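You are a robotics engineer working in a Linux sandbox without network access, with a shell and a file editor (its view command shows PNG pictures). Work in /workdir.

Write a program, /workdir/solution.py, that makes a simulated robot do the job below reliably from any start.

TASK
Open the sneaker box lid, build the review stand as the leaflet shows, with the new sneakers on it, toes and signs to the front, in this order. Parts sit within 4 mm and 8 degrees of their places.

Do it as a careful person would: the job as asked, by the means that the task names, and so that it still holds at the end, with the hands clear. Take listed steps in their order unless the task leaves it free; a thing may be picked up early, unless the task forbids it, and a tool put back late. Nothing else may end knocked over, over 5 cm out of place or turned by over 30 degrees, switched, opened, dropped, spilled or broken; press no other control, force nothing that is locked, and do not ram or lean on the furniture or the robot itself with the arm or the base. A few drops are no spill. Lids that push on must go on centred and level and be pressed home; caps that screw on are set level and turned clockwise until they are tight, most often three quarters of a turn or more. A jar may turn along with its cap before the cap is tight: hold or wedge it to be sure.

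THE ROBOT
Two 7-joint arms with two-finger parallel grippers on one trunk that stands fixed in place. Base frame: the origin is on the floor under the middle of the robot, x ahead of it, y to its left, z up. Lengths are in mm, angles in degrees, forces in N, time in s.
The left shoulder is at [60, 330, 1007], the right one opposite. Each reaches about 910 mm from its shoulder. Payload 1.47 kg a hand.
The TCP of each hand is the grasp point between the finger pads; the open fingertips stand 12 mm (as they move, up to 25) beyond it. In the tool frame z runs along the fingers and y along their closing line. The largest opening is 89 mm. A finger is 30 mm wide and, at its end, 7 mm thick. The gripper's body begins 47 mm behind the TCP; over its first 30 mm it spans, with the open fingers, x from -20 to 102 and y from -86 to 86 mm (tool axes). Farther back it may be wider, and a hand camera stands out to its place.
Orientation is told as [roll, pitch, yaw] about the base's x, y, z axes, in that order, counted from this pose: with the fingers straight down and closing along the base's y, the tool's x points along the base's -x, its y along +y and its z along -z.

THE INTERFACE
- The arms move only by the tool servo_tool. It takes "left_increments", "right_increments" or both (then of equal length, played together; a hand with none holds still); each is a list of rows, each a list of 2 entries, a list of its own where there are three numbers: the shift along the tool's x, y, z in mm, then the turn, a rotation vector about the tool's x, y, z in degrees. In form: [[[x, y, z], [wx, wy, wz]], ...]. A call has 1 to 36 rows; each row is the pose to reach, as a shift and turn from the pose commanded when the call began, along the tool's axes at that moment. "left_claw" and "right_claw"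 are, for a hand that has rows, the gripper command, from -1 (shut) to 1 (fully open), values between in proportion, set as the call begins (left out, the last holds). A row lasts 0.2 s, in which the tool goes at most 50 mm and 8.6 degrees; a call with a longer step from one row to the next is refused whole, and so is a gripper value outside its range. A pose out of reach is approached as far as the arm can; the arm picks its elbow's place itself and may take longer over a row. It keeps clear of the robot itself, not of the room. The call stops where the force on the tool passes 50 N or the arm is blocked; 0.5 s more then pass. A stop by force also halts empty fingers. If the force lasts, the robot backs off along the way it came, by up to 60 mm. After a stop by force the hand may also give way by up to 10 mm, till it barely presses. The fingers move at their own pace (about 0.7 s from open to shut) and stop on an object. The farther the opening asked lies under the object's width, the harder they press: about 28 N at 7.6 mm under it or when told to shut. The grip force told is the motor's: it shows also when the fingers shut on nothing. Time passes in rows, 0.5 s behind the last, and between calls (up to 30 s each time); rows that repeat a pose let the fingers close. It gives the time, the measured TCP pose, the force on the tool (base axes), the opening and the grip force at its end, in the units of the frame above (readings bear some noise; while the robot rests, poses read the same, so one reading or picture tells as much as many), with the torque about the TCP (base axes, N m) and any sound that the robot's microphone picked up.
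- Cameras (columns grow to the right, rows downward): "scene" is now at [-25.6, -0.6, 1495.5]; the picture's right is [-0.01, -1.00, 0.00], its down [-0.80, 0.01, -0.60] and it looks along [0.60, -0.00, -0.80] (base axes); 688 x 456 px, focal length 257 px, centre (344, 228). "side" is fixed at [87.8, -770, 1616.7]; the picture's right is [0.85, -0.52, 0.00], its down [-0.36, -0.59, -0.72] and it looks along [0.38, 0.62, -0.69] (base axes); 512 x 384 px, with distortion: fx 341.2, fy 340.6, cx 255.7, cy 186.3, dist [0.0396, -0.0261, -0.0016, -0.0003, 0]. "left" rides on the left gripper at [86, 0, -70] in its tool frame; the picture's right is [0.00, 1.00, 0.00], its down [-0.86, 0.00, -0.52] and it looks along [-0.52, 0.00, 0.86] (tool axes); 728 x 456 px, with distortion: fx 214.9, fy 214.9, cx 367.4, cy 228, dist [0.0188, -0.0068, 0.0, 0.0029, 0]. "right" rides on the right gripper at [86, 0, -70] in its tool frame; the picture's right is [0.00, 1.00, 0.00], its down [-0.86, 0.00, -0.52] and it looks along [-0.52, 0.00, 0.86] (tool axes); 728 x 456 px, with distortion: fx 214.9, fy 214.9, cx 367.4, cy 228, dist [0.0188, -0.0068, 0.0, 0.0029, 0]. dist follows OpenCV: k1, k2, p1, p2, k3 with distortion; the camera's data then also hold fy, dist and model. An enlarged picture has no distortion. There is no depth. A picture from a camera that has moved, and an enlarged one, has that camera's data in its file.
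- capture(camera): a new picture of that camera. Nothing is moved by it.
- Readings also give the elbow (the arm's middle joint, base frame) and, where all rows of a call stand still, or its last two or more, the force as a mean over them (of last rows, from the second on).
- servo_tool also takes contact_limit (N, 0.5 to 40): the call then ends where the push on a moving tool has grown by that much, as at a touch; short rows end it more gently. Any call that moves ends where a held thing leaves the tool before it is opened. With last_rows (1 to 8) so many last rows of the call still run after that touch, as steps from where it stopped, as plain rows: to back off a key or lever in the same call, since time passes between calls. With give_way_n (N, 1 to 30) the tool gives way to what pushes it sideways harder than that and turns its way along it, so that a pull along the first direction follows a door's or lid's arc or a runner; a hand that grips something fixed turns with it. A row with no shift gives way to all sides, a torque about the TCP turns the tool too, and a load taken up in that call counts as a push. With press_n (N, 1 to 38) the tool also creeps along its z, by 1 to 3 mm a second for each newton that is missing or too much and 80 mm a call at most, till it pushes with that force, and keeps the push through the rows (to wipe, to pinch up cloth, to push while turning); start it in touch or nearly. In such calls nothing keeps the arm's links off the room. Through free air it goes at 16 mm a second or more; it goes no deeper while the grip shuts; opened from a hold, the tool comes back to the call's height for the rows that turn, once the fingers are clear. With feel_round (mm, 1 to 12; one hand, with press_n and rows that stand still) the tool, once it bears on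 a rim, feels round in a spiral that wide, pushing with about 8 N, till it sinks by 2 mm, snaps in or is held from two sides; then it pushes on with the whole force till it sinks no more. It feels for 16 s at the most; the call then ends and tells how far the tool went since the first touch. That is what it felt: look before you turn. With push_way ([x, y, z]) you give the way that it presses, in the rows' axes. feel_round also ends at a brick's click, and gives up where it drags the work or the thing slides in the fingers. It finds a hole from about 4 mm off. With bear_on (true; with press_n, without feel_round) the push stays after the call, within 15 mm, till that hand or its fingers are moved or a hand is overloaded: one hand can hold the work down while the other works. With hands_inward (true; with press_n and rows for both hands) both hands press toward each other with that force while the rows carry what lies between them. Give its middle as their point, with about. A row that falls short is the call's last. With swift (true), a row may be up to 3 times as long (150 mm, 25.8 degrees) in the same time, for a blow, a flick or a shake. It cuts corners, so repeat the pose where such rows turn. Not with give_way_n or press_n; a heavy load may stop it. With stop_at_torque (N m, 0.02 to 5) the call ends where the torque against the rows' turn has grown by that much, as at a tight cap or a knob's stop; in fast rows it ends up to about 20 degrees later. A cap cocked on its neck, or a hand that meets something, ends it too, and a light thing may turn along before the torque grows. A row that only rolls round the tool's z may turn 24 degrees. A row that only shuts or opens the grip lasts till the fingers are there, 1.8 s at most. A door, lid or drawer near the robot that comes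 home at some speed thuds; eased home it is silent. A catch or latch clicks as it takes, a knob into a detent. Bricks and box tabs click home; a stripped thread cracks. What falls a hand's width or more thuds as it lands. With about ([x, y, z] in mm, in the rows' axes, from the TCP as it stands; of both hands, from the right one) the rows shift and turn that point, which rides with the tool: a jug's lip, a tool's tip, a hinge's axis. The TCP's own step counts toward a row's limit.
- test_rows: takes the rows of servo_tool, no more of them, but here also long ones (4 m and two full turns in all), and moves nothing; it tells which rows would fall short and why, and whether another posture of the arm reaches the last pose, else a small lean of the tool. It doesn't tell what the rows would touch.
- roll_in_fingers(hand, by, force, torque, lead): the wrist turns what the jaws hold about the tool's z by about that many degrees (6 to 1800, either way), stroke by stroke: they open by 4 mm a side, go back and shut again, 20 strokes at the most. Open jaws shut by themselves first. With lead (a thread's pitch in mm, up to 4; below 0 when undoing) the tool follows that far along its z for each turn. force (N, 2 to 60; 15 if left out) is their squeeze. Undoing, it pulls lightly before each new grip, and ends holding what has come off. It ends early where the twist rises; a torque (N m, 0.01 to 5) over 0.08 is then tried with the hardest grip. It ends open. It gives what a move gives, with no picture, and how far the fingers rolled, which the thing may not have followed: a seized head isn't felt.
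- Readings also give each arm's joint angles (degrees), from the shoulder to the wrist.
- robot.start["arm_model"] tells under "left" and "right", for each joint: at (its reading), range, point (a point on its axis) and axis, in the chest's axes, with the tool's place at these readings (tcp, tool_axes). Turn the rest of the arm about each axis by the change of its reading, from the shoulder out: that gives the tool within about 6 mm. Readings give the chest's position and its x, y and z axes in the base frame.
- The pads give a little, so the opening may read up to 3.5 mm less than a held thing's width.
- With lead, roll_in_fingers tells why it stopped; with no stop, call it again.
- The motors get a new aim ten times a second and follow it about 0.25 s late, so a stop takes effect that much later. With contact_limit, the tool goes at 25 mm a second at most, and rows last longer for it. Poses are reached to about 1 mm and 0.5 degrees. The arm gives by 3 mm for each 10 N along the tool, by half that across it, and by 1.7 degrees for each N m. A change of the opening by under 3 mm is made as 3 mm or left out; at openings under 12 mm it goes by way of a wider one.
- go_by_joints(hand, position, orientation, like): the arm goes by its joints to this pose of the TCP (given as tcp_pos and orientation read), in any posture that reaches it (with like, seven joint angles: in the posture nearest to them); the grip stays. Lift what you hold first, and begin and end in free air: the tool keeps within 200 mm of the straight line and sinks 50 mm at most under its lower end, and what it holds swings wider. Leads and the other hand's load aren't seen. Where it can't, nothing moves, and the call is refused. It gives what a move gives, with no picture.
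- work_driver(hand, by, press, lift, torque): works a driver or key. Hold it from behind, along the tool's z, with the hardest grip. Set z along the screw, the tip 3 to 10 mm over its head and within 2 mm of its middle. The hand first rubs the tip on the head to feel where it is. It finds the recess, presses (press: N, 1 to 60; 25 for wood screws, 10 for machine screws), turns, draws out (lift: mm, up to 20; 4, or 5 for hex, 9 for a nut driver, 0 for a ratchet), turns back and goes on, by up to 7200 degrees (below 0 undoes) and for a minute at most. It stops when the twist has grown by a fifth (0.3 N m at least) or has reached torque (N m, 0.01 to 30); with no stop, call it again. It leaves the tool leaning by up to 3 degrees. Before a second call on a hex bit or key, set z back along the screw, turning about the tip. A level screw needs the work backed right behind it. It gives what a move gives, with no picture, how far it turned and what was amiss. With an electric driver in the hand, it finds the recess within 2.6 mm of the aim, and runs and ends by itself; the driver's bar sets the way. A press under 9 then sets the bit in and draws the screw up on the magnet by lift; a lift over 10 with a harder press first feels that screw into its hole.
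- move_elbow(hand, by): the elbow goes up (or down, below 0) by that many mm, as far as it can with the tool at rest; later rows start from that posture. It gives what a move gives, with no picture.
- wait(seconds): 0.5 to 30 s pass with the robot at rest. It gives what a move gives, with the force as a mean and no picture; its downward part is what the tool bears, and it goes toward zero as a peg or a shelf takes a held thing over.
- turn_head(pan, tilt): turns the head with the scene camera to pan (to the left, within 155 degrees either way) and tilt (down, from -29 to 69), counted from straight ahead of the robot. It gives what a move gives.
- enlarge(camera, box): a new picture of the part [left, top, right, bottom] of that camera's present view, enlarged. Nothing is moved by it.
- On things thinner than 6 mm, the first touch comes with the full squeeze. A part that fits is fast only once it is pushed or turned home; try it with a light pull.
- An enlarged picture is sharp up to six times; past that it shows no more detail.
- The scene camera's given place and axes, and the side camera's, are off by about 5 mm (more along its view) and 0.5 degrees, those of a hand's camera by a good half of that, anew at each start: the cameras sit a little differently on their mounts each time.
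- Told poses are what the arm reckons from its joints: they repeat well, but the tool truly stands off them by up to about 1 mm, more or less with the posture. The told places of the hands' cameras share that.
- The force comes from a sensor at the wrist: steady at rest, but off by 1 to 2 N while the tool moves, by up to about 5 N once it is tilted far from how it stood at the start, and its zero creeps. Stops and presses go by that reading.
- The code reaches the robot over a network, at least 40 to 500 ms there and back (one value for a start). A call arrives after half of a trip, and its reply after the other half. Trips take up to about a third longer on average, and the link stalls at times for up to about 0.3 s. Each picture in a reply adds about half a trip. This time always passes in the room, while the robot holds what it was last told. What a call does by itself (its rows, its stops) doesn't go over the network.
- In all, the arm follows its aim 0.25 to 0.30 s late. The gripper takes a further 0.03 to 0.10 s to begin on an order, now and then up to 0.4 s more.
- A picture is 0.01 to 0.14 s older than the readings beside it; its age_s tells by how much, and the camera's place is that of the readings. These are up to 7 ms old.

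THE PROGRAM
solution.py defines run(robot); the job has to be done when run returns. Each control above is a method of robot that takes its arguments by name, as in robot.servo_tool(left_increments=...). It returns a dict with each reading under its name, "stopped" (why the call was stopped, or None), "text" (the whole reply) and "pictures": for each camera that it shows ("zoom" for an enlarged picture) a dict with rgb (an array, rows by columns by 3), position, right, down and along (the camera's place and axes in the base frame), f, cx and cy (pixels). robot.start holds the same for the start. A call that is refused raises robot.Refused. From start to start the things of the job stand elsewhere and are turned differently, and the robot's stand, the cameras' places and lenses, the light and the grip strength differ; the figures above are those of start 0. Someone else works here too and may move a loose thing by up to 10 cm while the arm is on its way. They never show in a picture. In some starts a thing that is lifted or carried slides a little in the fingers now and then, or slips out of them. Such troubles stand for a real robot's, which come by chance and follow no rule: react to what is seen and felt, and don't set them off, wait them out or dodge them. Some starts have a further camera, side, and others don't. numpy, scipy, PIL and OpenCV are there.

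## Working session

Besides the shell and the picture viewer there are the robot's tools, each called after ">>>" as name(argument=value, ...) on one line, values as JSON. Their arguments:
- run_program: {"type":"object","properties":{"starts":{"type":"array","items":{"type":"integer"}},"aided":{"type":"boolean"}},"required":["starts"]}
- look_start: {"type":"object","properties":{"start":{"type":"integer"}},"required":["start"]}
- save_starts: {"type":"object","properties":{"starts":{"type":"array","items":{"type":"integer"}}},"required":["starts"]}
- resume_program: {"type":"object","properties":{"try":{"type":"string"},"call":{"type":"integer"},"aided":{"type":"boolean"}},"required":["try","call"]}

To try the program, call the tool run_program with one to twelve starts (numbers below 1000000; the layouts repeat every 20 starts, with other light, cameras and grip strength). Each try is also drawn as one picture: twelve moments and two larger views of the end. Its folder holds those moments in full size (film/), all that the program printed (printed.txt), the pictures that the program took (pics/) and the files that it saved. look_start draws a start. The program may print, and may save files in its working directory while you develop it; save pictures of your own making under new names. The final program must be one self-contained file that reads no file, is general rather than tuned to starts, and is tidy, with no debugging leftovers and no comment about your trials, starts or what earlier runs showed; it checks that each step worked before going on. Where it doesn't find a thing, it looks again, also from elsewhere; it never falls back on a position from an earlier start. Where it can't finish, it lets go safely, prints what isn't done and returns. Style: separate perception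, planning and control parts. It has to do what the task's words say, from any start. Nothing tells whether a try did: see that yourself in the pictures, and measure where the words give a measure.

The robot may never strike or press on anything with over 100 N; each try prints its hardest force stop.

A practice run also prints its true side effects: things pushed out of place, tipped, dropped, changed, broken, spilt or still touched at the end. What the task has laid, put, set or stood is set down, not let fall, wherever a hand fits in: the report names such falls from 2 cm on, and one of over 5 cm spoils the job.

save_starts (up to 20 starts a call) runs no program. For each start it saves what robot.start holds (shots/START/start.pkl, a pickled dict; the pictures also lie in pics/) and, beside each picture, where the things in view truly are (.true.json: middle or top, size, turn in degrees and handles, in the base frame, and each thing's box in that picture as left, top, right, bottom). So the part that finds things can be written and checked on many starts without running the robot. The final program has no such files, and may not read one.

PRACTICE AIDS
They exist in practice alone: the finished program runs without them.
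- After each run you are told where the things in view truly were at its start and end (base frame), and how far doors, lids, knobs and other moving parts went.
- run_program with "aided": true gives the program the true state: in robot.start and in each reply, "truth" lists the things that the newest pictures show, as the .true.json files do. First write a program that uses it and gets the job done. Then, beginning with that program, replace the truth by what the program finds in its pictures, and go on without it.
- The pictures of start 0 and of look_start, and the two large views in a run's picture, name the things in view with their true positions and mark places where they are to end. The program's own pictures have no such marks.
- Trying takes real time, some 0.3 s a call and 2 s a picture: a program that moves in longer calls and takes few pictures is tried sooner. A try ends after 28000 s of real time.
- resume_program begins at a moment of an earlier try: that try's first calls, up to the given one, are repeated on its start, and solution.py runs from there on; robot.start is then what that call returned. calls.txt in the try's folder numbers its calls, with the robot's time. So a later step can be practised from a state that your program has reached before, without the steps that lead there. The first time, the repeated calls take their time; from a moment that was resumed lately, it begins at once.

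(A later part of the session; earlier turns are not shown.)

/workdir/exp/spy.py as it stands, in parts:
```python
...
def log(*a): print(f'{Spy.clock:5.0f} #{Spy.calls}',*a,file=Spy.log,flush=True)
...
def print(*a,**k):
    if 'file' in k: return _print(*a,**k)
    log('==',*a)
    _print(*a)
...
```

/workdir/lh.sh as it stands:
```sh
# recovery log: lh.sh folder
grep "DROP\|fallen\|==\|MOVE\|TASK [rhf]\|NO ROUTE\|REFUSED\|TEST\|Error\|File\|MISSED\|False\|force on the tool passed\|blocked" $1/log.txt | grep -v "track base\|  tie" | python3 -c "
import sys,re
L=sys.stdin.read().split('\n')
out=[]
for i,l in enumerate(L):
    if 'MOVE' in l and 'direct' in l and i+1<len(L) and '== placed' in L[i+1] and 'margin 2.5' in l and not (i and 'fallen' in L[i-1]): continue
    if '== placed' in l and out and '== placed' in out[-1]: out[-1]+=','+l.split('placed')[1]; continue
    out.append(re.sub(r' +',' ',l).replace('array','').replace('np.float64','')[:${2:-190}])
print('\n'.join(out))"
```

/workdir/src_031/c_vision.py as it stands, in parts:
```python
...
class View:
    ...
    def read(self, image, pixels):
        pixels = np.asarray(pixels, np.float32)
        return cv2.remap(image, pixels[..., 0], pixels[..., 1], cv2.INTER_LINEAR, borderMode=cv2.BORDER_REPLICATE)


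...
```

```bash
cd /workdir && sed -n '/^Grip\|^class Kind/,$p' src/b_models.py; cat t46.py
```

```text
class Kind:
    """A sort of thing. Twins are poses that are the same to the job; likes have the same outline
    but show the ink, a patch of print, elsewhere. Patches tell which colours lie within which bodies,
    and the underside which further ones show from below. The allowance is for lines that are only roughly known."""

    def __init__(self, name, shape, colours=(), twins=(), grips=(), likes=(), ink=None, patches=(), underside=(), allowance=0.0):
        self.name, self.shape, self.colours, self.grips, self.ink = name, shape, colours, grips, ink
        self.patches, self.underside, self.allowance = patches or [(colours, shape)], underside, allowance
        self.twins, self.likes = [np.eye(4), *twins], [np.eye(4), *likes]

    def skin(self):
        step = max(8, self.shape.radius / 12)
        points = np.vstack([self.shape.corners] + [solid.surface(step) for solid in self.shape.solids])
        return points[np.unique(np.round(2 * points / step), axis=0, return_index=True)[1]]

    def steady(self):
        """The ways that it lies safely on a level top, as poses over the origin."""
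        filling = grid(*(np.linspace(low, high, 42)[1::2] for low, high in zip(self.shape.low, self.shape.high)))
        centre = filling[self.shape.distance(filling) < 0].mean(0)
        hull, ups = Solid(self.shape.corners), []
        for normal in hull.normals[np.argsort(hull.normals[:, 2])]:
            sideways = np.linalg.svd(normal[None])[2][1:]
            pulls = normal + 0.12 * np.vstack([sideways, -sideways])
            falls = -(hull.normals @ centre + hull.offsets) / np.maximum(pulls @ hull.normals.T, 1e-9)
            known = any((twin[:3, :3] @ up) @ normal < -0.99 for twin in self.twins for up in ups)
            if np.all(hull.normals[falls.argmin(1)] @ normal > 0.999) and not known:
                ups.append(-normal)
        return [self.lying(up) for up in ups]

    def rests(self):
        """The poses in which it may be found, upright first."""
        return [np.eye(4)] + [rest for rest in self.steady if lean(rest) > 1]

    def aspects(self):
        """What shows from each outlook, about the middle: points on lines, their directions, points on faces, their patches."""
        shape, aspects = self.shape, []
        skin = np.vstack([solid.surface(shape.radius / 14) for solid in shape.solids])
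        patches = np.argmax([body.distance(skin) < 0.1 for _, body in self.patches] + [np.ones(len(skin))], axis=0)
        for outlook in OUTLOOKS:
            eye = shape.middle + 500 * outlook
            points, ways = shape.lines_from(eye, 400)
            lengths = np.cumsum(np.linalg.norm(np.cross(ways, outlook), axis=1))
            lines = np.searchsorted(lengths, (np.arange(64) + 0.5) / 64 * lengths[-1])
            nearest = np.argsort(-skin @ outlook)
            cells = np.round(skin[nearest] @ np.linalg.svd(outlook[None])[2][1:].T * 9 / shape.radius)
            faces = nearest[np.unique(cells, axis=0, return_index=True)[1]]
            faces = faces[np.linspace(0, len(faces) - 1, 40).astype(int)]
            aspects.append((points[lines] - shape.middle, ways[lines], 0.92 * (skin[faces] - shape.middle), patches[faces]))
        return [np.array(table, np.float32) for table in zip(*aspects)]

    def lying(self, up):
        if up[2] > 0.999:
            return np.eye(4)
        rotation = Rotation.align_vectors([EZ], [up])[0].as_matrix()
        return pose((*-(rotation @ self.shape.middle)[:2], -(self.shape.corners @ up).min()), rotation)


def pinched(kind, tool, width):
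    """Points in the tool's frame, 2 mm apart, where a part lies between the pads; the tool is given in the part's frame."""
    pad = grid(np.arange(-14, 15, 2), [0], fingertip(width) - np.arange(1, 30, 2))
    return pad[kind.shape.distance(apply(tool, pad)) < 0]


class Thing:
    """A thing in its pose, with the things that move along with it."""

    def __init__(self, kind, frame):
        self.kind, self.frame, self.riders = kind, frame, []

    def move(self, frame):
        change = frame @ inverse(self.frame)
        self.frame = frame
        for rider in self.riders:
            rider.frame = change @ rider.frame

    @property
    def middle(self):
        return apply(self.frame, self.kind.shape.middle)

    @property
    def corners(self):
        return apply(self.frame, self.kind.shape.corners)


def distances(points, things, enough):
    """How far each point is from the nearest thing, up to what is enough."""
    result, low, high = np.full(len(points), float(enough)), points.min(0) - enough, points.max(0) + enough
    for thing in things:
        shape, corners = thing.kind.shape, thing.corners
        if np.all(corners.min(0) < high) and np.all(corners.max(0) > low):
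            local = apply(inverse(thing.frame), points)
            near = ((local > shape.low - enough) & (local < shape.high + enough)).all(1)
            if near.any():
                result[near] = np.minimum(result[near], shape.distance(local[near]))
    return result


def clearance(points, things, enough=25.0):
    return distances(points, things, enough).min()


def bar(name, length, colours, heights):
    ends = stack((6.5, 6.5, 0), (8, 8, 1.5), (8, 8, length - 1.5), (6.5, 6.5, length))
    quarters = [pose(rotation=rz(angle)) for angle in (0, 90, 180, 270)]
    twins = quarters[1:] + [quarter @ pose((0, 0, length), rx(180)) for quarter in quarters]
    grips = [Grip((0, 0, z), axis, 16, (7, 13, 20), dislike) for axis in (EX, EY)
             for height, dislike in heights for z in {height, length - height}]
    return Kind(name, Shape([ends], 2.5 if length < 100 else 4), colours, twins, grips, patches=[(colours[:1], ends)])


def lips(front, back, outer):
    """The two raised sides of a rest."""
    return [Solid([(x, side * y, z) for xs, ys, z in (((front, back), (outer - 4, outer), 25),
                                                       ((front + 3, back - 3), (outer - 1.6, outer), 33))
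                   for x in xs for y in ys]) for side in (1, -1)]


SOCKET = block((-14, 14), (-14, 14), (0, 18))
SOCKET_GRIPS = [Grip((0, 0, z), axis, 28, (7,), 20) for axis in (EX, EY) for z in (-3, 7)]
HALF_TURN = pose(rotation=rz(180))

SHORT_POST = bar("short post", 50, ["metal", "black"], [(45, 2), (41, 0), (36, 0)])
LONG_POST = bar("long post", 90, ["metal", "black"], [(76, 0), (62, 0)])
MAST = bar("mast", 190, ["black"], [(170, 3), (150, 0), (120, 0)])
PLATE = Kind("score plate", Shape([block((-2.4, 2.4), (-34.8, 34.8), (0, 44))], 2.5),
             ["white"], likes=[HALF_TURN, pose((0, 0, 44), rx(180)), pose((0, 0, 44), ry(180))],
             ink=grid([-2.6], range(-18, 19), range(25, 37, 2)),
             grips=[Grip((0, y, 38), EX, 5, (8, 12), abs(y)) for y in (0, -7, 7)]
             + [Grip((0, 0, z), EY, 70, (6, 11), 15) for z in (36, 22)] + [Grip((0, y, 22), EZ, 44, (6,), 20) for y in (-22, 0, 22)])
TOE_REST = Kind("toe rest", Shape([SOCKET, block((-21, 21), (-52, 52), (18, 25))] + lips(-21, 21, 52)),
                ["white"], [HALF_TURN],
                [Grip((0, 0, 21.5), EX, 42, (7, 12)), *SOCKET_GRIPS] + [Grip((0, y, 21.5), EZ, 7, (4,), 25) for y in (-32, 32)])
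HEEL_REST = Kind("heel rest", Shape([SOCKET, block((-24, 23.5), (-40, 40), (18, 25)),
                                     block((23, 28), (-36, 36), (18, 25)), block((27, 30.5), (-36, 36), (21.6, 39))]
                                    + lips(-24, 23.5, 40)),
                 ["red"],
                 grips=[Grip((0, 0, 25), EY, 80, (8, 14)), Grip((3.25, 0, 23), EX, 54.5, (8, 13), 5), *SOCKET_GRIPS])
SIGN = Kind("title sign", Shape([block((-14, 14), (-14, 14), (0, 17)), block((-4, 4), (-60, 60), (17, 67))]),
            ["yellow"], likes=[HALF_TURN], ink=grid([-4.1], range(-48, 49, 2), range(40, 57, 2)),
            grips=[Grip((0, 0, 52), EX, 8, (10, 18)), *SOCKET_GRIPS] + [Grip((0, y, 42), EZ, 50, (6,), 25) for y in (-38, 38)])

# A right sneaker, toe toward -x. The seams, the collar and the bulk are given for one side.
SOLE = [(124.2, 0, 5), (120.4, -14, 8), (111.5, -25.5, 7), (96.5, -31.3, 5), (22, -31.2, 1), (-10, -34.8, 2),
        (-42, -42.7, 4), (-65, -43.8, 5), (-93.5, -36.3, 12), (-113, -25.7, 14.5), (-121.7, -15, 15.5), (-125, -2, 18),
        (-120, 9.5, 17), (-109.7, 22, 15.5), (-90, 34.3, 10.7), (-67.5, 42.3, 8), (-42.7, 44.3, 6.5), (-9.6, 42, 7),
        (28, 36.3, 3), (65, 32.5, 6), (97, 31.5, 6), (112, 24.5, 7), (120.4, 14, 8), (124.2, 0, 5)]
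MUDGUARD = [(73, -30, 42), (38, -27.5, 45.5), (9, -30.2, 42), (-31, -38.4, 32.7), (-57.5, -40, 26.7), (-82.6, -35.3, 26.2),
            (-101.2, -27.4, 36.7), (-112, -16, 43.7), (-114, -3.3, 44.8), (-109.6, 10.4, 41.8), (-98.3, 23.2, 34.6),
            (-81.7, 33.3, 26.4), (-57, 39.4, 27), (-31, 40, 33), (9.5, 35.5, 41.4), (42.5, 31.2, 44.5), (73, 29, 42)]
SEAMS = [[(-54.7, 0, 63.2), (-54.8, 13, 61.9), (-54.9, 22.2, 56.7), (-7, 22.2, 60.8), (36, 22.5, 66.9)],
         [(-5.6, 23.2, 61), (-20.7, 29.7, 52.6), (-33.2, 23.4, 57.9), (-33.1, 33.1, 47.9), (-20.5, 37, 43.3),
          (0, 30.4, 54.1), (20.3, 34.2, 45.8), (42, 28.8, 56.7), (62.4, 29.6, 48.3), (80.5, 26.8, 57)],
         [(7, 24.5, 61), (20.6, 30, 55.1), (37.7, 24.9, 64.1)], [(115.3, 0, 62.7), (113.9, 6.6, 61.9), (110, 7.1, 71.8)],
         [(120.9, 0, 24.3), (116.8, 13, 25), (108.4, 23, 23.6), (95.2, 27.6, 23.3), (65.2, 29.9, 23.8), (73.6, 28.4, 41),
          (84.7, 24, 62.8)]]
COLLAR = [(109, 0, 80.6), (106.2, 8.8, 78.6), (99, 15.9, 74.4), (88.6, 20.9, 70.1), (75.5, 23.4, 67), (60.8, 23.2, 67.4),
          (48.4, 20.3, 70.9)]
BULK = [(-60, 40, 0), (-10, 33, 0), (25, 30, 0), (110, 20, 0), (-123, 7, 31), (-102, 13, 51), (-78, 15, 58), (-10, 8, 72),
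        (24, 8, 79), (50, 24, 72), (74, 28, 68), (100, 20, 76), (113, 7, 83)]
TONGUE = [(26, 19, 66), (42, 19, 66), (33, 17, 87), (42, 15, 90)]


def sneaker(name, foot):
    """A sneaker is held by the wall of its collar or, if it has fallen over, by its body; foot is 1 for the right one."""
    lines = ([np.multiply(line, (1, foot, 1)) for line in (SOLE, MUDGUARD)]
             + [np.multiply(line, (1, side, 1)) for line in SEAMS for side in (1, -1)])
    hull = np.vstack(lines + [mirrored(BULK)])
    solids = [Solid(hull[(hull[:, 0] > low) & (hull[:, 0] < high)]) for low, high in ((-126, -7), (-21, 39), (20, 126))]
    shape = Shape(solids + [Solid(mirrored(TONGUE))], 4, lines + 2 * [mirrored(COLLAR)], 2.5, [0] * len(lines) + [4.5, -4.5])
    grips = [Grip((x, side * (34.9 - 0.15 * x), z), rz(-5.5 * side) @ rx(5.5 * side) @ EY, 8, (14,), way_in=-tilt)
             for x, z, tilt in ((66, 52, 0), (74, 56, 15), (82, 60, 30), (84, 64, 40)) for side in (1, -1)]
    grips += [Grip((x, 0, 36.5 + 0.09 * x), ry(-5) @ EZ, 73 + 0.18 * x, (2, 6), 30) for x in (-30, -12)]
    grips.append(Grip((32, 2 * foot, 12), EY, 67, (12,), 40))
    patches = [(["purple"], block((-108, -58), (-50, 50), (33, 90))), (["ochre"], block((46, 120), (-50, 50), (62, 90)))]
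    patches += [(["purple", "ochre"], block((-58, 62), (23 * side, 50 * side), (44, 90))) for side in (1, -1)]
    patches.append((["beech"], block((-95, 110), (-28, 28), (-1, 14))))
    return Kind(name, shape, ["purple", "yellow"], grips=grips, patches=patches, underside=["beech"], allowance=0.1)


SHOES = (sneaker("right sneaker", 1), sneaker("left sneaker", -1))

BOARD_TOP, BASE_TOP, HOLE_DEPTH, SOCKET_DEPTH, HOLDER_DEPTH = 716, 24, 18, 15, 12
HOLES = {"short": [(98, 62), (-34, 62)], "long": [(98, -62), (-34, -62)], "mast": [(108, 0)]}
SLOT = (-108, 0)


def base_lines():
    """The outline, and both rims of each opening's chamfer."""
    openings = [(*SLOT, 2.7, 35.2)] + [(*hole, 8.2, 8.2) for holes in HOLES.values() for hole in holes]
    return [rounded(130, 120, 12, BASE_TOP)] + [rectangle(x, y, half_x + wider, half_y + wider, BASE_TOP - 1.5 + wider)
                                                for x, y, half_x, half_y in openings for wider in (0, 1.5)]


BASE = Kind("base", Shape([Solid(rounded(130, 120, 12, 0) + rounded(130, 120, 12, BASE_TOP))], 4, base_lines(), 2),
            ["walnut"])
MAT = Kind("work board", Shape([block((-150, 150), (-450, 450), (-6, 0))], 8, [rectangle(0, 0, 150, 450, 0)]))
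RACK_HOLES, HOLDER = [(118, y) for y in range(-390, -189, 50)], (52, -385)
RACK = Kind("rack", Shape([block((100, 136), (-415, -165), (0, 18)), block((40, 64), (-427, -343), (0, 12))], 4,
                          [rectangle(118, -290, 18, 125, 18), rectangle(*HOLDER, 12, 42, 12)]
                          + [rectangle(*hole, 9.4, 9.4, 18) for hole in RACK_HOLES]))
BOARD = Kind("work board", joined([(MAT.shape, np.eye(4)), (RACK.shape, np.eye(4))]), ["grey", "beech"])
TABLE = Kind("table", Shape([block((-185, 700), (-640, 650), (-46, -6))], lines=[]))
CLUTTER = Kind("what stands behind", Shape([block((355, 700), (-640, 650), (-6, 200))], lines=[]))


def leaflet_outline(half_width, low, high):
    """A rectangle on the leaflet's leaning sheet."""
    corners = [(0, low), (half_width, low), (half_width, high), (0, high)]
    return mirrored([(-98 + 0.5 * up, y, 3 + 0.866 * up) for y, up in corners])


LEAFLET = Kind("leaflet", Shape([Solid(leaflet_outline(211, 0, 302) + mirrored([(-98, 211, 0), (98, 211, 0)]))], 8,
                                [leaflet_outline(211, 0, 302), leaflet_outline(202.5, 6.5, 273)]), ["white"])
BOX = Kind("box", Shape([block((-141.5, 141.5), (-110.5, 110.5), (84, 120)), block((-138, 138), (-105.5, 110.5), (0, 85))], 6),
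           ["purple"])
OPEN_BOX = Kind("open box", Shape([block((-138, 138), (-105.5, 110.5), (0, 3))]
                                  + [block((-138, 138), (y, y + 2.5), (0, 119)) for y in (-105.5, 108)]
                                  + [block((x, x + 2.5), (-105.5, 110.5), (0, 119)) for x in (-138, 135.5)], 5,
                                  [rectangle(0, 2.5, 138 - thinner, 108 - thinner, 119) for thinner in (0, 2.5)]))
HINGE, LID_OPEN, LID_GAP = np.array([0, 110.5, 120]), 165, 75
LID = Kind("lid", Shape([block((-141.5, 141.5), (-221, 0), (-3, 0)), block((-141.5, 141.5), (-221, -218), (-36, 0))]
                        + [block((x, x + 3), (-221, 0), (-36, 0)) for x in (-141.5, 138.5)], 6,
                        [[(141.5, -10, -36), (141.5, -221, -36), (-141.5, -221, -36), (-141.5, -10, -36)]]))

BARS, SOCKETED = (SHORT_POST, LONG_POST, MAST), (HEEL_REST, TOE_REST, SIGN)
HOMES = {PLATE: [HOLDER]} | dict.fromkeys(BARS, RACK_HOLES)
GROUND = (MAT, RACK, TABLE, CLUTTER)
FLOORS = (TABLE, MAT, BASE, OPEN_BOX)
PARTS = {SIGN: 1, HEEL_REST: 2, TOE_REST: 2, PLATE: 1, MAST: 1, LONG_POST: 2, SHORT_POST: 2}


class Step:
    """A picture of the leaflet: a part, its seat on the base, how deep it goes in, and the steps that it sits on.

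    The play tells how far the seated part can shift along and turn about the seat's axes.
    """

    def __init__(self, name, kind, spot, height, depth, play, under=()):
        self.name, self.kind, self.seat = name, kind, pose((*spot, height))
        self.depth, self.play, self.under = depth, play, under


def leaflet_steps():
    floor = BASE_TOP - HOLE_DEPTH

    def in_hole(name, kind, spot):
        return Step(name, kind, spot, floor, HOLE_DEPTH, (0.3, 0.3, 0.1, 0.2, 0.2, 1))

    def on_top(name, kind, post):
        height = floor + post.kind.shape.high[2] - SOCKET_DEPTH
        return Step(name, kind, post.seat[:2, 3], height, SOCKET_DEPTH, (1.5, 1.5, 0.1, 1.5, 1.5, 2), [post])

    posts = [in_hole(f"{end} {kind.name}", kind, hole) for kind, holes in ((SHORT_POST, "short"), (LONG_POST, "long"))
             for end, hole in zip(("rear", "front"), HOLES[holes])]
    heels = [on_top(f"{foot} heel rest", HEEL_REST, post) for foot, post in zip(("right", "left"), posts[0::2])]
    toes = [on_top(f"{foot} toe rest", TOE_REST, post) for foot, post in zip(("right", "left"), posts[1::2])]
    shoes = [Step(kind.name, kind, (-1.2, heel.seat[1, 3]), heel.seat[2, 3] + 25, 14, (8, 8, 0.2, 0.5, 0.5, 5), [heel, toe])
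             for kind, heel, toe in zip(SHOES, heels, toes)]
    mast = in_hole("mast", MAST, HOLES["mast"][0])
    return [in_hole("score plate", PLATE, SLOT), *posts, *heels, *toes, *shoes, mast, on_top("title sign", SIGN, mast)]


STEPS = leaflet_steps()
# show looks: t46.py cols run:n run:n ...
from dev import *
import sys
ims=[];C={}
for a in sys.argv[2:]:
    r,n=a.split(':'); 
    if r not in C: C[r]=load_run('runs/'+r)
    ims.append(view_of(C[r],int(n)).rgb[...,::-1])
sheet(ims,int(sys.argv[1]),sc=.85)
```

```bash
cd /workdir && grep -n "DROP right sneaker" runs/032_start128/log.txt; awk '/DROP right sneaker/{f=1} f{print; n++} n>34{exit}' runs/032_start128/log.txt | grep -v "  tie\|track base" | cut -c1-220; echo; grep "  pinch" runs/032_start128/log.txt | tail -13 | cut -c1-100; echo; grep "  pinch\|MOVE\|fallen left\|track.*box" runs/032_start144/log.txt | tail -40 | cut -c1-190
```

```text
235:  781 #384 DROP right sneaker [611.  135.3 952.1] 9 14
  781 #384 DROP right sneaker [611.  135.3 952.1] 9 14
  784 #385 == trying to place the right sneaker: the right sneaker slipped out
  784 #385 TASK free
  787 #387 TASK find_lost
  822 #410   track open box [405, 409, 410] True 0.55 n801 [5.9 0.8] 
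  848 #425   fits right sneaker [421, 424, 425] [0.29, 0.22, 0.21, 0.2] [570.6 189.3 755.3]
  848 #425   fallen right sneaker [421, 424, 425] [0.62, 0.29, 0.29, 0.28, 0.26] (array([572.3, 138.3, 761. ]), [0.01, 1.0, 0.06], 'ERR[-0.3  1.3 -0.3] yaw-0 tilt 86.6/86')
  848 #425 TASK review
  890 #437   seated score plate [432, 436, 437] True 0.57/0.57 n247 [-0.1  0.1 -0. ] [-0.  -0.  -0.3] ERR[ 0.9  0.2 -0. ] yaw-1 tilt 0.0/0 [0.21, -0.06, 0.0, 0.0]
  890 #437   seated right heel rest [432, 436, 437] True 0.69/0.69 n749 [ 0.2  0.4 -0. ] [ 0.6 -0.3 -0. ] ERR[ 0.8 -0.7  0.5] yaw-0 tilt 0.6/0 
  890 #437   seated left heel rest [432, 436, 437] True 0.66/0.66 n753 [-0.4  0.5  0. ] [0.5 1.3 0.3] ERR[ 0.  -0.6  0.4] yaw0 tilt 1.4/0 
  890 #437   seated right toe rest [432, 436, 437] True 0.70/0.70 n652 [-0.7 -0.3 -0. ] [ 0.6  0.5 -0.1] ERR[0.5 0.5 0.5] yaw-0 tilt 0.7/0 
  890 #437   seated left toe rest [432, 436, 437] True 0.73/0.73 n655 [-0.5  0.4 -0. ] [ 0.1  1.1 -0.4] ERR[ 0.4 -0.   0.5] yaw-1 tilt 1.1/0 
  890 #437 MOVE ('right sneaker', 'left', 94, 'HANDOVER at [518.   98.1 867.2] w8', 'tilt 4>42 w70.84 at [572.3 138.3 761. ] margin -2.0')
  904 #441     go_by_joints None  
  908 #444   track right sneaker [444] True 0.54 n255 [1.1 0. ] ERR[ 0.7  1.  -0.3] yaw-0 tilt 86.6/86
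  913 #446     servo_tool stopped in row 7 (left hand): the force on the tool changed by as much as was asked; the commanded pose now li  
  913 #446   pinch 88.5 [ 0.7  1.7 18.7] [  9.  26.  10. 115.  -2.  38.  15.]
  916 #448 == trying to place the right sneaker: the fingers met something on their way
  916 #448 TASK find_lost
  948 #468   track open box [464, 467, 468] True 0.57 n973 [0.3 0.1] 
  977 #485   fits right sneaker [480, 484, 485] [0.29, 0.23, 0.23, 0.2] [573.6 190.1 755.3]
  977 #485   fallen right sneaker [480, 484, 485] [0.63, 0.36, 0.29, 0.29, 0.26] (array([572.7, 139. , 760.8]), [0.01, 1.0, 0.06], 'ERR[ 0.1  0.9 -0.5] yaw-0 tilt 86.5/86')
  977 #485 MOVE ('right sneaker', 'left', 97, 'HANDOVER at [513.8 100.1 868. ] w8', 'tilt 15>42 w70.84 at [572.7 139.  760.8] margin -2.0')
 1010 #489   track right sneaker [489] True 0.54 n220 [1.2 0.1] ERR[ 1.3  0.3 -0.5] yaw-0 tilt 86.5/86
 1014 #491     servo_tool stopped in row 4 (left hand): the force on the tool changed by as much as was asked; the commanded pose now li  
 1014 #491   pinch 88.5 [-0.   1.5 27.3] [ 7. 34. 12. 97. -1. 62. 12.]
 1018 #493 == trying to place the right sneaker: the fingers met something on their way
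 1018 #493 TASK find_lost
 1043 #508     go_by_joints None  
 1054 #516   track open box [511, 515, 516] True 0.54 n920 [0.6 0.1] 

  913 #446   pinch 88.5 [ 0.7  1.7 18.7] [  9.  26.  10. 115.  -2.  38.  15.]
 1014 #491   pinch 88.5 [-0.   1.5 27.3] [ 7. 34. 12. 97. -1. 62. 12.]
 1131 #545   pinch 88.8 [ 0.9  2.  27.9] [  32.   53.   24.   71.  -41.   57. -107.]
 1239 #593   pinch 88.5 [ 0.6  1.9 18.2] [ 38.  59.  16.  56. -17.  69.  58.]
 1345 #640   pinch 88.5 [ 0.2  1.7 18.1] [  35.   60.   20.   56.  -22.   70. -121.]
 1441 #683   pinch 88.5 [ 0.1  1.5 26.5] [  3.  20.  15. 130. -15.  16.  26.]
 1548 #733   pinch 88.8 [-0.5  1.6 25.7] [ 32.  54.  25.  70. -42.  59.  73.]
 1735 #819   pinch 88.8 [ 0.7  2.3 19.1] [  3.  27.  16. 114.  -5.  39.  16.]
 1833 #863   pinch 88.5 [ 0.6  1.6 29. ] [ 1. 36. 19. 96. -4. 64. 15.]
 1945 #914   pinch 88.8 [ 0.1  2.1 27.5] [  33.   54.   24.   69.  -40.   59. -108.]
 2046 #959   pinch 88.5 [ 0.2  1.8 20.4] [ 36.  51.  20.  74. -37.  56.  73.]
 2147 #1004   pinch 88.5 [ 0.2  3.2 26.5] [  1.  20.  17. 129. -14.  16.  25.]
 2263 #1052   pinch 88.8 [ 1.1  2.1 19.8] [ 39.  66.  14.  44. -17.  75.  55.]

 1184 #642   fallen left sneaker [635, 641, 642] [0.58, 0.56, 0.4, 0.38, 0.38] (array([519.2, 397.1, 751.4]), [0.26, -0.15, -0.95], 'ERR[ 1.4  5.7 -1.6] yaw1 tilt 162.6/164')
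 1184 #644 MOVE ('left sneaker', 'left', 164, 'HANDOVER at [480.1 -79.1 967.1] w8', 'tilt 31>77 w67 at [519.5 397.1 751.4] margin -2.0')
 1217 #651   pinch 85.5 [ 0.2 -5.8 35.2] [-14.   7.  -1. 141. -80.   2.  66.]
 1229 #661   track open box [657, 660, 661] True 0.59 n917 [0.9 0. ] 
 1240 #669   fallen left sneaker [665, 668, 669] [0.5, 0.33, 0.32, 0.31, 0.31] (array([519.4, 391.2, 753.2]), [0.28, 0.0, -0.96], 'ERR[ 0.5 -0.   0.3] yaw1 tilt 163.7/164')
 1265 #675   fallen left sneaker [668, 674, 675] [0.59, 0.55, 0.4, 0.4, 0.36] (array([518.9, 396.6, 753. ]), [0.26, -0.15, -0.95], 'ERR[ 0.   5.2 -0. ] yaw1 tilt 162.4/164')
 1265 #677 MOVE ('left sneaker', 'left', 173, 'HANDOVER at [480.1 -79.1 967.1] w8', 'tilt 32>77 w67 at [518.9 396.8 753. ] margin -2.0')
 1306 #682 MOVE ('left sneaker', 'left', 173, 'HANDOVER at [480.1 -79.1 967.1] w8', 'tilt 32>77 w67 at [528.2 396.6 753. ] margin -2.0')
 1315 #687   pinch 85.2 [ 0.  -0.8  3.2] [  -0.   16.  -16.  132. -105.   -3.  -88.]
 1338 #697   track open box [693, 696, 697] True 0.60 n830 [4.3 1.3] 
 1349 #705   fallen left sneaker [701, 704, 705] [0.48, 0.39, 0.38, 0.36, 0.33] (array([520. , 395.1, 753.2]), [0.28, 0.0, -0.96], 'ERR[ 1.1 -0.2  0.3] yaw1 tilt 163.7/164')
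 1376 #717   fallen left sneaker [704, 716, 717] [0.56, 0.54, 0.37, 0.36, 0.36] (array([522.5, 401.8, 748.9]), [0.31, -0.15, -0.94], 'ERR[ 3.6  6.4 -4.1] yaw0 tilt 160.0/164')
 1376 #719 MOVE ('left sneaker', 'left', 192, 'HANDOVER at [470.7   5.6 973.6] w8', 'tilt 49>65 w67 at [522.5 402.  748.9] margin -2.0')
 1408 #726   pinch 85.5 [ 0.4 -6.1 38.3] [-134.  -28.  123.  157.  -17.  -44.   22.]
 1421 #736   track open box [732, 735, 736] True 0.60 n974 [0.4 0.1] 
 1430 #743   fallen left sneaker [739, 742, 743] [0.49, 0.36, 0.35, 0.34, 0.33] (array([519.4, 398.1, 754.3]), [0.26, -0.1, -0.96], 'ERR[-0.5  2.8  1.4] yaw1 tilt 163.6/164')
 1456 #751   fallen left sneaker [742, 750, 751] [0.58, 0.56, 0.46, 0.38, 0.38] (array([520.1, 400.7, 750.5]), [0.25, -0.13, -0.96], 'ERR[ 0.2  5.4 -2.4] yaw1 tilt 163.7/164')
 1456 #753 MOVE None
 1485 #762   track open box [757, 761, 762] True 0.61 n973 [0.1 0. ] 
 1495 #769   fallen left sneaker [765, 768, 769] [0.48, 0.44, 0.37, 0.36, 0.33] (array([520.5, 395.3, 753.2]), [0.28, 0.0, -0.96], 'ERR[0.6 0.1 0.3] yaw1 tilt 163.7/164')
 1522 #781   fallen left sneaker [768, 780, 781] [0.57, 0.35, 0.35, 0.35, 0.33] (array([519.8, 400.9, 752.4]), [0.26, -0.15, -0.96], 'ERR[-0.1  5.5 -0.6] yaw1 tilt 162.9/164')
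 1522 #783 MOVE ('left sneaker', 'left', 140, 'HANDOVER at [420.4 -71.7 942.3] w8', 'tilt 17>84 w67 at [519.9 401.1 752.4] margin -2.0')
 1555 #790   pinch 85.5 [ 0.1 -5.4 33.9] [ -4.  24.  -0. 106.  -9.  65.   6.]
 1567 #800   track open box [796, 799, 800] True 0.61 n974 [0.3 0. ] 
 1576 #807   fallen left sneaker [803, 806, 807] [0.5, 0.38, 0.33, 0.31, 0.31] (array([520. , 395. , 753.2]), [0.28, 0.0, -0.96], 'ERR[ 0.1 -0.3  0.3] yaw1 tilt 163.7/164')
 1605 #816   fallen left sneaker [806, 815, 816] [0.58, 0.57, 0.43, 0.42, 0.39] (array([520.3, 401.3, 751.1]), [0.26, -0.15, -0.95], 'ERR[ 0.4  5.9 -1.9] yaw1 tilt 162.3/164')
 1605 #818 MOVE ('left sneaker', 'left', 133, 'HANDOVER at [419.4 -75.8 937.2] w8', 'tilt 31>79 w67 at [520.4 401.3 751.1] margin -2.0')
 1644 #830   track open box [826, 829, 830] True 0.60 n973 [0.3 0. ] 
 1654 #837   fallen left sneaker [833, 836, 837] [0.48, 0.36, 0.35, 0.34, 0.31] (array([520.2, 395.2, 753.2]), [0.28, 0.0, -0.96], 'ERR[ 0.3 -0.   0.3] yaw1 tilt 163.7/164')
 1679 #845   fallen left sneaker [836, 844, 845] [0.57, 0.56, 0.42, 0.4, 0.39] (array([519.5, 395.2, 753.2]), [0.28, -0.0, -0.96], 'ERR[-0.4 -0.1  0.3] yaw0 tilt 163.7/164')
 1679 #847 MOVE ('left sneaker', 'left', 151, 'HANDOVER at [420.5  80.3 947.4] w8', 'tilt 1>86 w67 at [519.7 395.4 753.2] margin -2.0')
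 1710 #853   pinch 85.5 [ 0.3  0.1 41.6] [ -2.  12.  -6. 124.   2.  42.  -8.]
 1722 #863   track open box [859, 862, 863] True 0.59 n974 [0.1 0.1] 
 1733 #871   fallen left sneaker [866, 870, 871] [0.49, 0.37, 0.34, 0.33, 0.31] (array([519.9, 395.5, 753.2]), [0.28, 0.0, -0.96], 'ERR[0.  0.2 0.3] yaw1 tilt 163.7/164')
 1756 #879   fallen left sneaker [870, 878, 879] [0.56, 0.54, 0.39, 0.37, 0.36] (array([519.7, 395.8, 753.2]), [0.28, -0.0, -0.96], 'ERR[-0.2  0.5  0.3] yaw0 tilt 163.7/164')
 1756 #881 MOVE ('left sneaker', 'left', 155, 'HANDOVER at [478.7 -83.8 971.4] w8', 'tilt 15>80 w67 at [519.4 396.4 753.5] margin -2.0')
 1787 #888   pinch 85.5 [ 0.8 -0.5 41.4] [ -1.   6.  -6. 138.   3.  21.  -9.]
 1799 #898   track open box [894, 897, 898] True 0.58 n968 [0.4 0.1] 
 1809 #905   fallen left sneaker [901, 904, 905] [0.48, 0.37, 0.35, 0.34, 0.34] (array([520.3, 395.9, 753.2]), [0.28, 0.0, -0.96], 'ERR[0.4 0.6 0.3] yaw1 tilt 163.7/164')
 1836 #913   fallen left sneaker [904, 912, 913] [0.56, 0.54, 0.37, 0.36, 0.36] (array([519.6, 396.1, 753.2]), [0.28, -0.0, -0.96], 'ERR[-0.3  0.9  0.3] yaw0 tilt 163.7/164')
```

```bash
cd /workdir && python3 t46.py 3 032_start128:425 032_start128:444 032_start128:424 032_start144:642 032_start144:641 032_start144:904 && grep -n "DROP" runs/032_start144/log.txt runs/032_start122/log.txt | cut -c1-120; sh lh.sh runs/032_start122 | sed -n 1,32p | cut -c1-180
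```

```text
runs/032_start144/log.txt:98:  265 #144 DROP long post [ 607.  -167.8  854.6] 3 7
runs/032_start144/log.txt:144:  422 #234 DROP heel rest [ 468.5 -159.7  862.3] 5 17
runs/032_start144/log.txt:186:  567 #322 DROP toe rest [380.8 -98.9 868.3] 4 14
runs/032_start144/log.txt:239:  765 #441 DROP left sneaker [560.9 311.3 959.2] 4 15
runs/032_start144/log.txt:256:  840 #484 DROP left sneaker [576.3 289.2 992.7] 6 16
runs/032_start122/log.txt:163:  424 #244 DROP toe rest [ 446.1 -155.6  879.9] 7 8
runs/032_start122/log.txt:211:  646 #336 DROP right sneaker [560.6 157.8 951.4] 7 14
runs/032_start122/log.txt:246:  828 #435 DROP left sneaker [564.8 -61.2 996.1] 12 15
runs/032_start122/log.txt:263:  901 #473 DROP left sneaker [ 563.7 -110.9  934.7] 1 3
runs/032_start122/log.txt:291: 1013 #534 DROP mast [603.  -59.1 965.8] 20 21
 173 #83 == placed score plate, rear short post, front short post, rear long post, front long post, right heel rest, left heel rest, right toe rest
 407 #232 MOVE ('toe rest', 'right', 15, 'direct', 'tilt 0>0 w42 at [ 389.6 -289.2 732.5] margin 2.5')
 424 #244 DROP toe rest [ 446.1 -155.6 879.9] 7 8
 427 #245 == trying to place the left toe rest: the toe rest slipped out
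 427 #245 TASK free
 429 #247 TASK find_lost
 456 #268 fallen toe rest [264, 267, 268] [0.75, 0.4, 0.39, 0.37, 0.36] (([ 396.6, -156.6, 752.8]), [0.03, -0.12, -0.99], 'ERR[-0.4 0.4 1.8] yaw0 tilt 172.9/173')
 456 #268 TASK review
 480 #276 MOVE ('toe rest', 'left', 109, 'HANDOVER at [454.4 59.3 950. ] w42', 'tilt 7>90 w28 at [ 396.6 -156.6 752.8] margin 2.5')
 504 #287 TASK hand_over
 504 #287 NO ROUTE left [ 397.5 -161.8 834.8] [454.4 80. 950. ]
 581 #308 NO ROUTE right [454.8 25.3 949.5] [ 460.6 -121.3 879.1]
 605 #312 REFUSED go_by_joints the robot refused: it found no way there; nothing moved
 622 #323 == placed left toe rest
 622 #323 MOVE ('right sneaker', 'left', 18, 'direct', 'tilt 5>6 w8 at [494. 288.3 764. ] margin 2.5')
 646 #336 DROP right sneaker [560.6 157.8 951.4] 7 14
 647 #337 == trying to place the right sneaker: the right sneaker slipped out
 647 #337 TASK free
 650 #339 TASK find_lost
 682 #363 fallen right sneaker [358, 362, 363] [0.59, 0.29, 0.28, 0.27, 0.27] (([470.7, 161.4, 837.6]), [0.37, 0.32, 0.87], 'ERR[-0.5 0.5 -0.2] yaw-0 tilt 29.2/30')
 708 #371 fallen left sneaker [367, 370, 371] [0.38, 0.31, 0.24, 0.24, 0.22] (([490.7, 180.1, 753.2]), [0.28, 0.0, -0.96], 'ERR[-2.2 -3.2 -8.7] yaw3 tilt 163.7/1')
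 725 #378 fallen left sneaker [370, 377, 378] [0.33, 0.32, 0.29, 0.28, 0.27] (([525.2, 152.7, 753.2]), [0.28, -0.0, -0.96], 'ERR[ 32.2 -30.6 -8.7] yaw-4 tilt 163.7/1')
 742 #383 fallen left sneaker [377, 382, 383] [0.4, 0.34, 0.23, 0.23, 0.21] (([492.5, 183.8, 764. ]), [0.0, -0.0, 1.0], 'ERR[-0. 1. 0.] yaw1 tilt 0.0/1')
 742 #385 TASK review
 811 #425 == placed right sneaker
 811 #425 MOVE ('left sneaker', 'right', 9, 'direct', 'tilt 16>16 w8 at [491.1 179.4 764. ] margin 2.5')
 828 #435 DROP left sneaker [564.8 -61.2 996.1] 12 15
 829 #436 == trying to place the left sneaker: the left sneaker slipped out
 829 #436 TASK free
 832 #438 TASK find_lost
 854 #455 fallen left sneaker [450, 454, 455] [0.68, 0.34, 0.33, 0.27, 0.26] (([499.2, -63.1, 871. ]), [-0.0, -0.12, 0.99], 'ERR[ 0.6 1.1 -0. ] yaw-0 tilt 6.7/7')
 854 #455 TASK review
```

View /workdir/pics/m1.png

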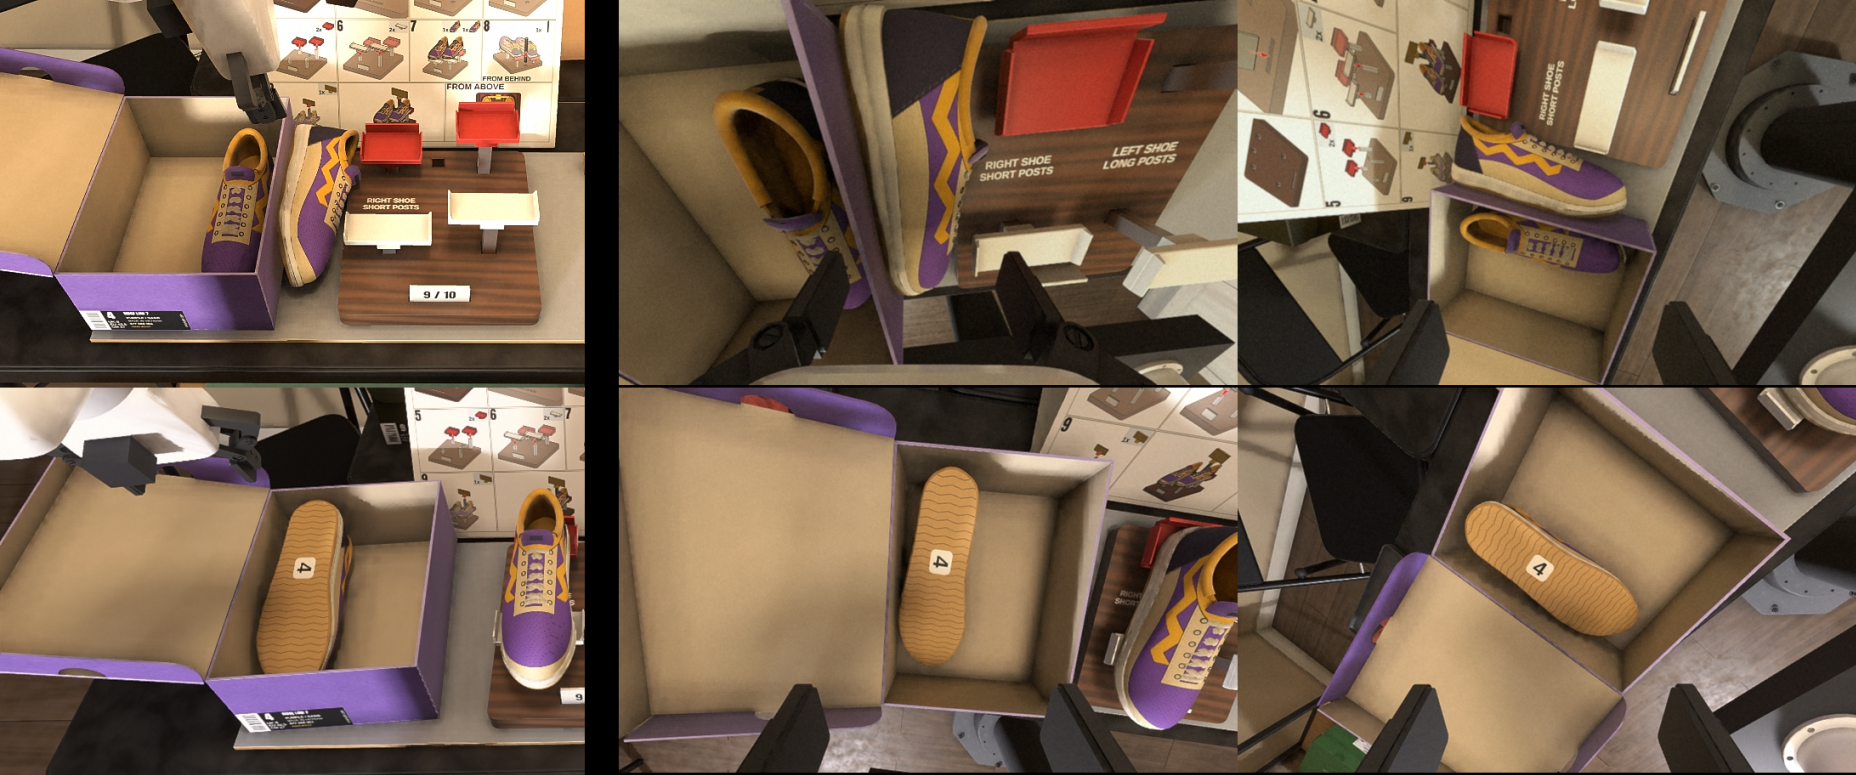

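```bash
cd /workdir && sed -n '1,/^class Kind/p' src/b_models.py; sed -n 845,858p runs/032_start144/calls.txt | cut -c1-260; awk '/#847 MOVE/{f=1} f{print; n++} n>7{exit}' runs/032_start144/log.txt | cut -c1-200; cat dev.py | tail -40
```

```text
# ======================================================================================
# Models: the hand, the fixtures and the parts
# ======================================================================================

FULL_GAP = 88.8
CAMERA, SIGHT = np.array([86.0, 0, -70]), ry(-19) @ EZ  # in the tool's frame; the sight passes the fingers


def fingertip(gap):
    """How far beyond the TCP the fingertips stand at this opening."""
    return np.sqrt(55 ** 2 - (gap / 2 - 9) ** 2) - 30.04


@functools.cache
def hand_shape(gap):
    """The gripper with its camera and wrist, in the tool's frame; the fingers come first."""
    inner, tip = gap / 2, fingertip(gap)
    swing = np.radians(40.15) - np.arcsin((inner - 9) / 55)
    knuckle = (35 + 51 * np.cos(swing) - 20 * np.sin(swing), -91 + 51 * np.sin(swing) + 20 * np.cos(swing))
    finger = [(inner, tip), (inner + 7, tip), (inner + 13, tip - 9), (inner + 15, tip - 47), (inner, tip - 42)]
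    links = [(inner + 2, tip - 45), (inner + 15, tip - 42), (inner + 32, tip - 58), knuckle, (40, -98), (10, -78)]
    solids = [Solid([(x, side * y, z) for y, z in outline for x in (-half, half)])
              for outline, half in ((finger, 15.5), (links, 9)) for side in (1, -1)]
    bracket = np.vstack([grid((30, 44), (-7, 7), (-128, -116)), grid((80, 95), (-7, 7), (-95, -85))])
    solids += [stack((21, 35, -45), (22, 49, -55), (36, 50, -134), (40, 40, -160)),
               block((-54, -30), (-16, 16), (-117, -77)), block((73, 108), (-13, 13), (-97, -60)),
               Solid(bracket), Solid(rounded(45, 45, 44, -150) + rounded(45, 45, 44, -290))]
    return Shape(solids, lines=[])


@functools.cache
def hand_points(gap):
    solids = hand_shape(gap).solids
    return np.vstack([solid.surface(step) for solid, step in zip(solids, [7, 7] + [12] * 6 + [18])])


OUTLOOKS = np.array([rz(137.5 * k) @ ry(np.degrees(np.arccos(1 - (k + 0.5) / 100))) @ EZ for k in range(200)], np.float32)


class Grip:
    """A way to hold a part: a point between the pads, the closing line, the width there, how far
    behind the fingertips the point may lie, and how much this grip is disliked. A grip that
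    reaches into a hollow has one way in, given as a turn about the closing line."""

    def __init__(self, point, axis, width, depths, dislike=0.0, way_in=None):
        self.point, self.axis = np.array(point, float), np.array(axis, float)
        self.width, self.depths, self.dislike, self.way_in = width, depths, dislike, way_in


class Kind:
845 1679.2 s enlarge
846 1698.7 s enlarge
847 1698.9 s enlarge
848 1704.2 s test_rows
849 1706.6 s servo_tool
850 1706.7 s enlarge
851 1708.0 s servo_tool
852 1709.0 s servo_tool
853 1710.1 s servo_tool
854 1710.9 s servo_tool
855 1712.5 s servo_tool
856 1712.6 s test_rows
857 1716.2 s servo_tool
858 1717.2 s servo_tool
 1679 #847 MOVE ('left sneaker', 'left', 151, 'HANDOVER at [420.5  80.3 947.4] w8', 'tilt 1>86 w67 at [519.7 395.4 753.2] margin -2.0')
 1707 #850   track left sneaker [850] True 0.48 n199 [0.3 0.2] ERR[0.1 0.1 0.3] yaw0 tilt 163.7/164
 1710 #853     servo_tool stopped in row 2 (left hand): the force on the tool changed by as much as was asked; the commanded pose now li  
 1710 #853   pinch 85.5 [ 0.3  0.1 41.6] [ -2.  12.  -6. 124.   2.  42.  -8.]
 1712 #855 == trying to place the left sneaker: the fingers met something on their way
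 1712 #855 TASK find_lost
 1722 #863   track open box [859, 862, 863] True 0.59 n974 [0.1 0.1] 
 1733 #871   fits left sneaker [866, 870, 871] [0.49, 0.31, 0.3, 0.27] [507.7 394.8 796.5]
        n=len(free)+6*len(names); N=n+3*len(allv); A=np.eye(N)*1e-2; b=np.zeros(N); sup=[]
        for i,nm in enumerate(names): A[len(free)+6*i:len(free)+6*i+6,len(free)+6*i:len(free)+6*i+6]+=np.diag([.1]*3+[5]*3)
        A[n:,n:]+=np.eye(N-n)*(1/max(viewfree,1e-3)**2); vi=0
        for views,F in groups:
          for v in views:
            vi+=1; Fv=shifted(F,getattr(v,'off',0))
            t=Trace(v,S,Fv,(),2*w)
            if not len(t.points): continue
            idx=cKDTree(S.points).query(t.points)[1] if free else None
            m,wt=t.pull(Fv,w*.6); bp,bm=t.slopes(Fv,F[:3,3]); J=np.zeros((len(m),N))
            for j,d in enumerate(D): J[:,j]=np.sum(bp[:,:3]*(d[idx]@F[:3,:3].T),1)
            for i,nm in enumerate(names): J[:,len(free)+6*i:len(free)+6*i+6]=bm*(nm==v.camera)
            J[:,n+3*vi-3:n+3*vi]=bp[:,:3]; b[n+3*vi-3:n+3*vi]-=getattr(v,'off',np.zeros(3))/max(viewfree,1e-3)**2
            wt2=wt/(.3*t.scale+.3)**2; A+=J.T@(J*wt2[:,None]); b+=J.T@(wt2*m); sup.append(wt.mean())
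        s=np.linalg.solve(A,b)
        for j,k in enumerate(free): par[k]+=s[j]
        for i,nm in enumerate(names):
            c=s[len(free)+6*i:len(free)+6*i+6]; m=allv[0].mounts; m[nm]=m.get(nm,np.eye(4))@pose(c[:3],turn(c[3:]))
        for i,v in enumerate(allv): v.off=getattr(v,'off',0)+s[n+3*i:n+3*i+3]
    if not quiet: print({k:round(float(par[k]),2) for k in free},np.round(sup,2))
    return par
def load_run(folder):
    looks=L(folder+'/looks.pkl'); files=sorted(glob.glob(folder+'/pics/*_zoom.png'),key=lambda f:int(f.split('/')[-1].split('_')[0]))[-len(looks):]
    for n,f in zip(sorted(looks),files): looks[n]['file']=f
    return looks
def view_of(looks,n,mounts=None):
    d=looks[n]; j=json.load(open(d['file'][:-3]+'json')); j['rgb']=cv2.imread(d['file'])[...,::-1]
    v=View(j,d['camera'],dict(d['mounts']) if mounts is None else mounts); v.number=n
    v.own=[(Shape([Solid(c) for c in cs],lines=[]),f) for cs,f in d['own']]
    return v
def world_at(looks,n):
    w=World()
    for k,f in looks[n]['things']:
        if k: w.add(KIND_OF(k),f)
    return w

def KIND_OF(k): return {'SHOE':SHOES[0],'RSHOE':SHOES[0],'LSHOE':SHOES[1]}.get(k) or globals()[k]
def true_err(truth,name,frame):
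    t=[t for t in truth if t['name'].startswith(name)][0]
    return f"ERR{apply(frame,[0,0,44])-t['centre']} yaw {wrap(heading(frame)-t['yaw']-180):.1f} tilt {lean(frame):.1f}/{t['tilt']}"
```

```bash
cd /workdir && for d in runs/02[5-9]_* runs/03*; do [ -f $d/log.txt ] && python3 - $d <<'E'
import sys,re
L=open(sys.argv[1]+'/log.txt').read().split('\n')
for i,l in enumerate(L):
    if 'slipped out' in l and not any('DROP' in x for x in L[max(0,i-3):i]):
        p=[x for x in L[max(0,i-12):i] if '  pinch' in x]
        print(sys.argv[1],re.sub(' +',' ',l)[:100],'| pinch at',p[-1].split()[:2] if p else '', '|',re.sub(' +',' ',L[i-1])[:110])
E
done
```

```text
runs/025_start21  789 #409 == trying to set down the mast: the mast slipped out | pinch at  |  782 #407 detour 21
runs/025_start35  179 #77 == trying to place the score plate: the score plate slipped out | pinch at ['173', '#73'] |  179 #77 servo_tool stopped in row 4 (right hand): the held thing left the tool; the commanded pose is now the
runs/028_start69  249 #115 == trying to place the front short post: the short post slipped out | pinch at ['247', '#114'] |  249 #115 servo_tool stopped in row 8 (right hand): the held thing left the tool; the commanded pose is now th
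runs/028_start75  168 #82 == trying to place the score plate: the score plate slipped out | pinch at ['163', '#79'] |  168 #82 servo_tool stopped in row 9 (right hand): the held thing left the tool; the commanded pose is now the
runs/028_start76  673 #344 == trying to place the left sneaker: the left sneaker slipped out | pinch at ['668', '#341'] |  673 #344 servo_tool stopped in row 7 (left hand): the held thing left the tool; the commanded pose is now the
runs/032_start128  558 #273 == trying to place the right toe rest: the toe rest slipped out | pinch at ['552', '#270'] |  558 #273 servo_tool stopped in row 5 (right hand): the held thing left the tool; the commanded pose is now th
```

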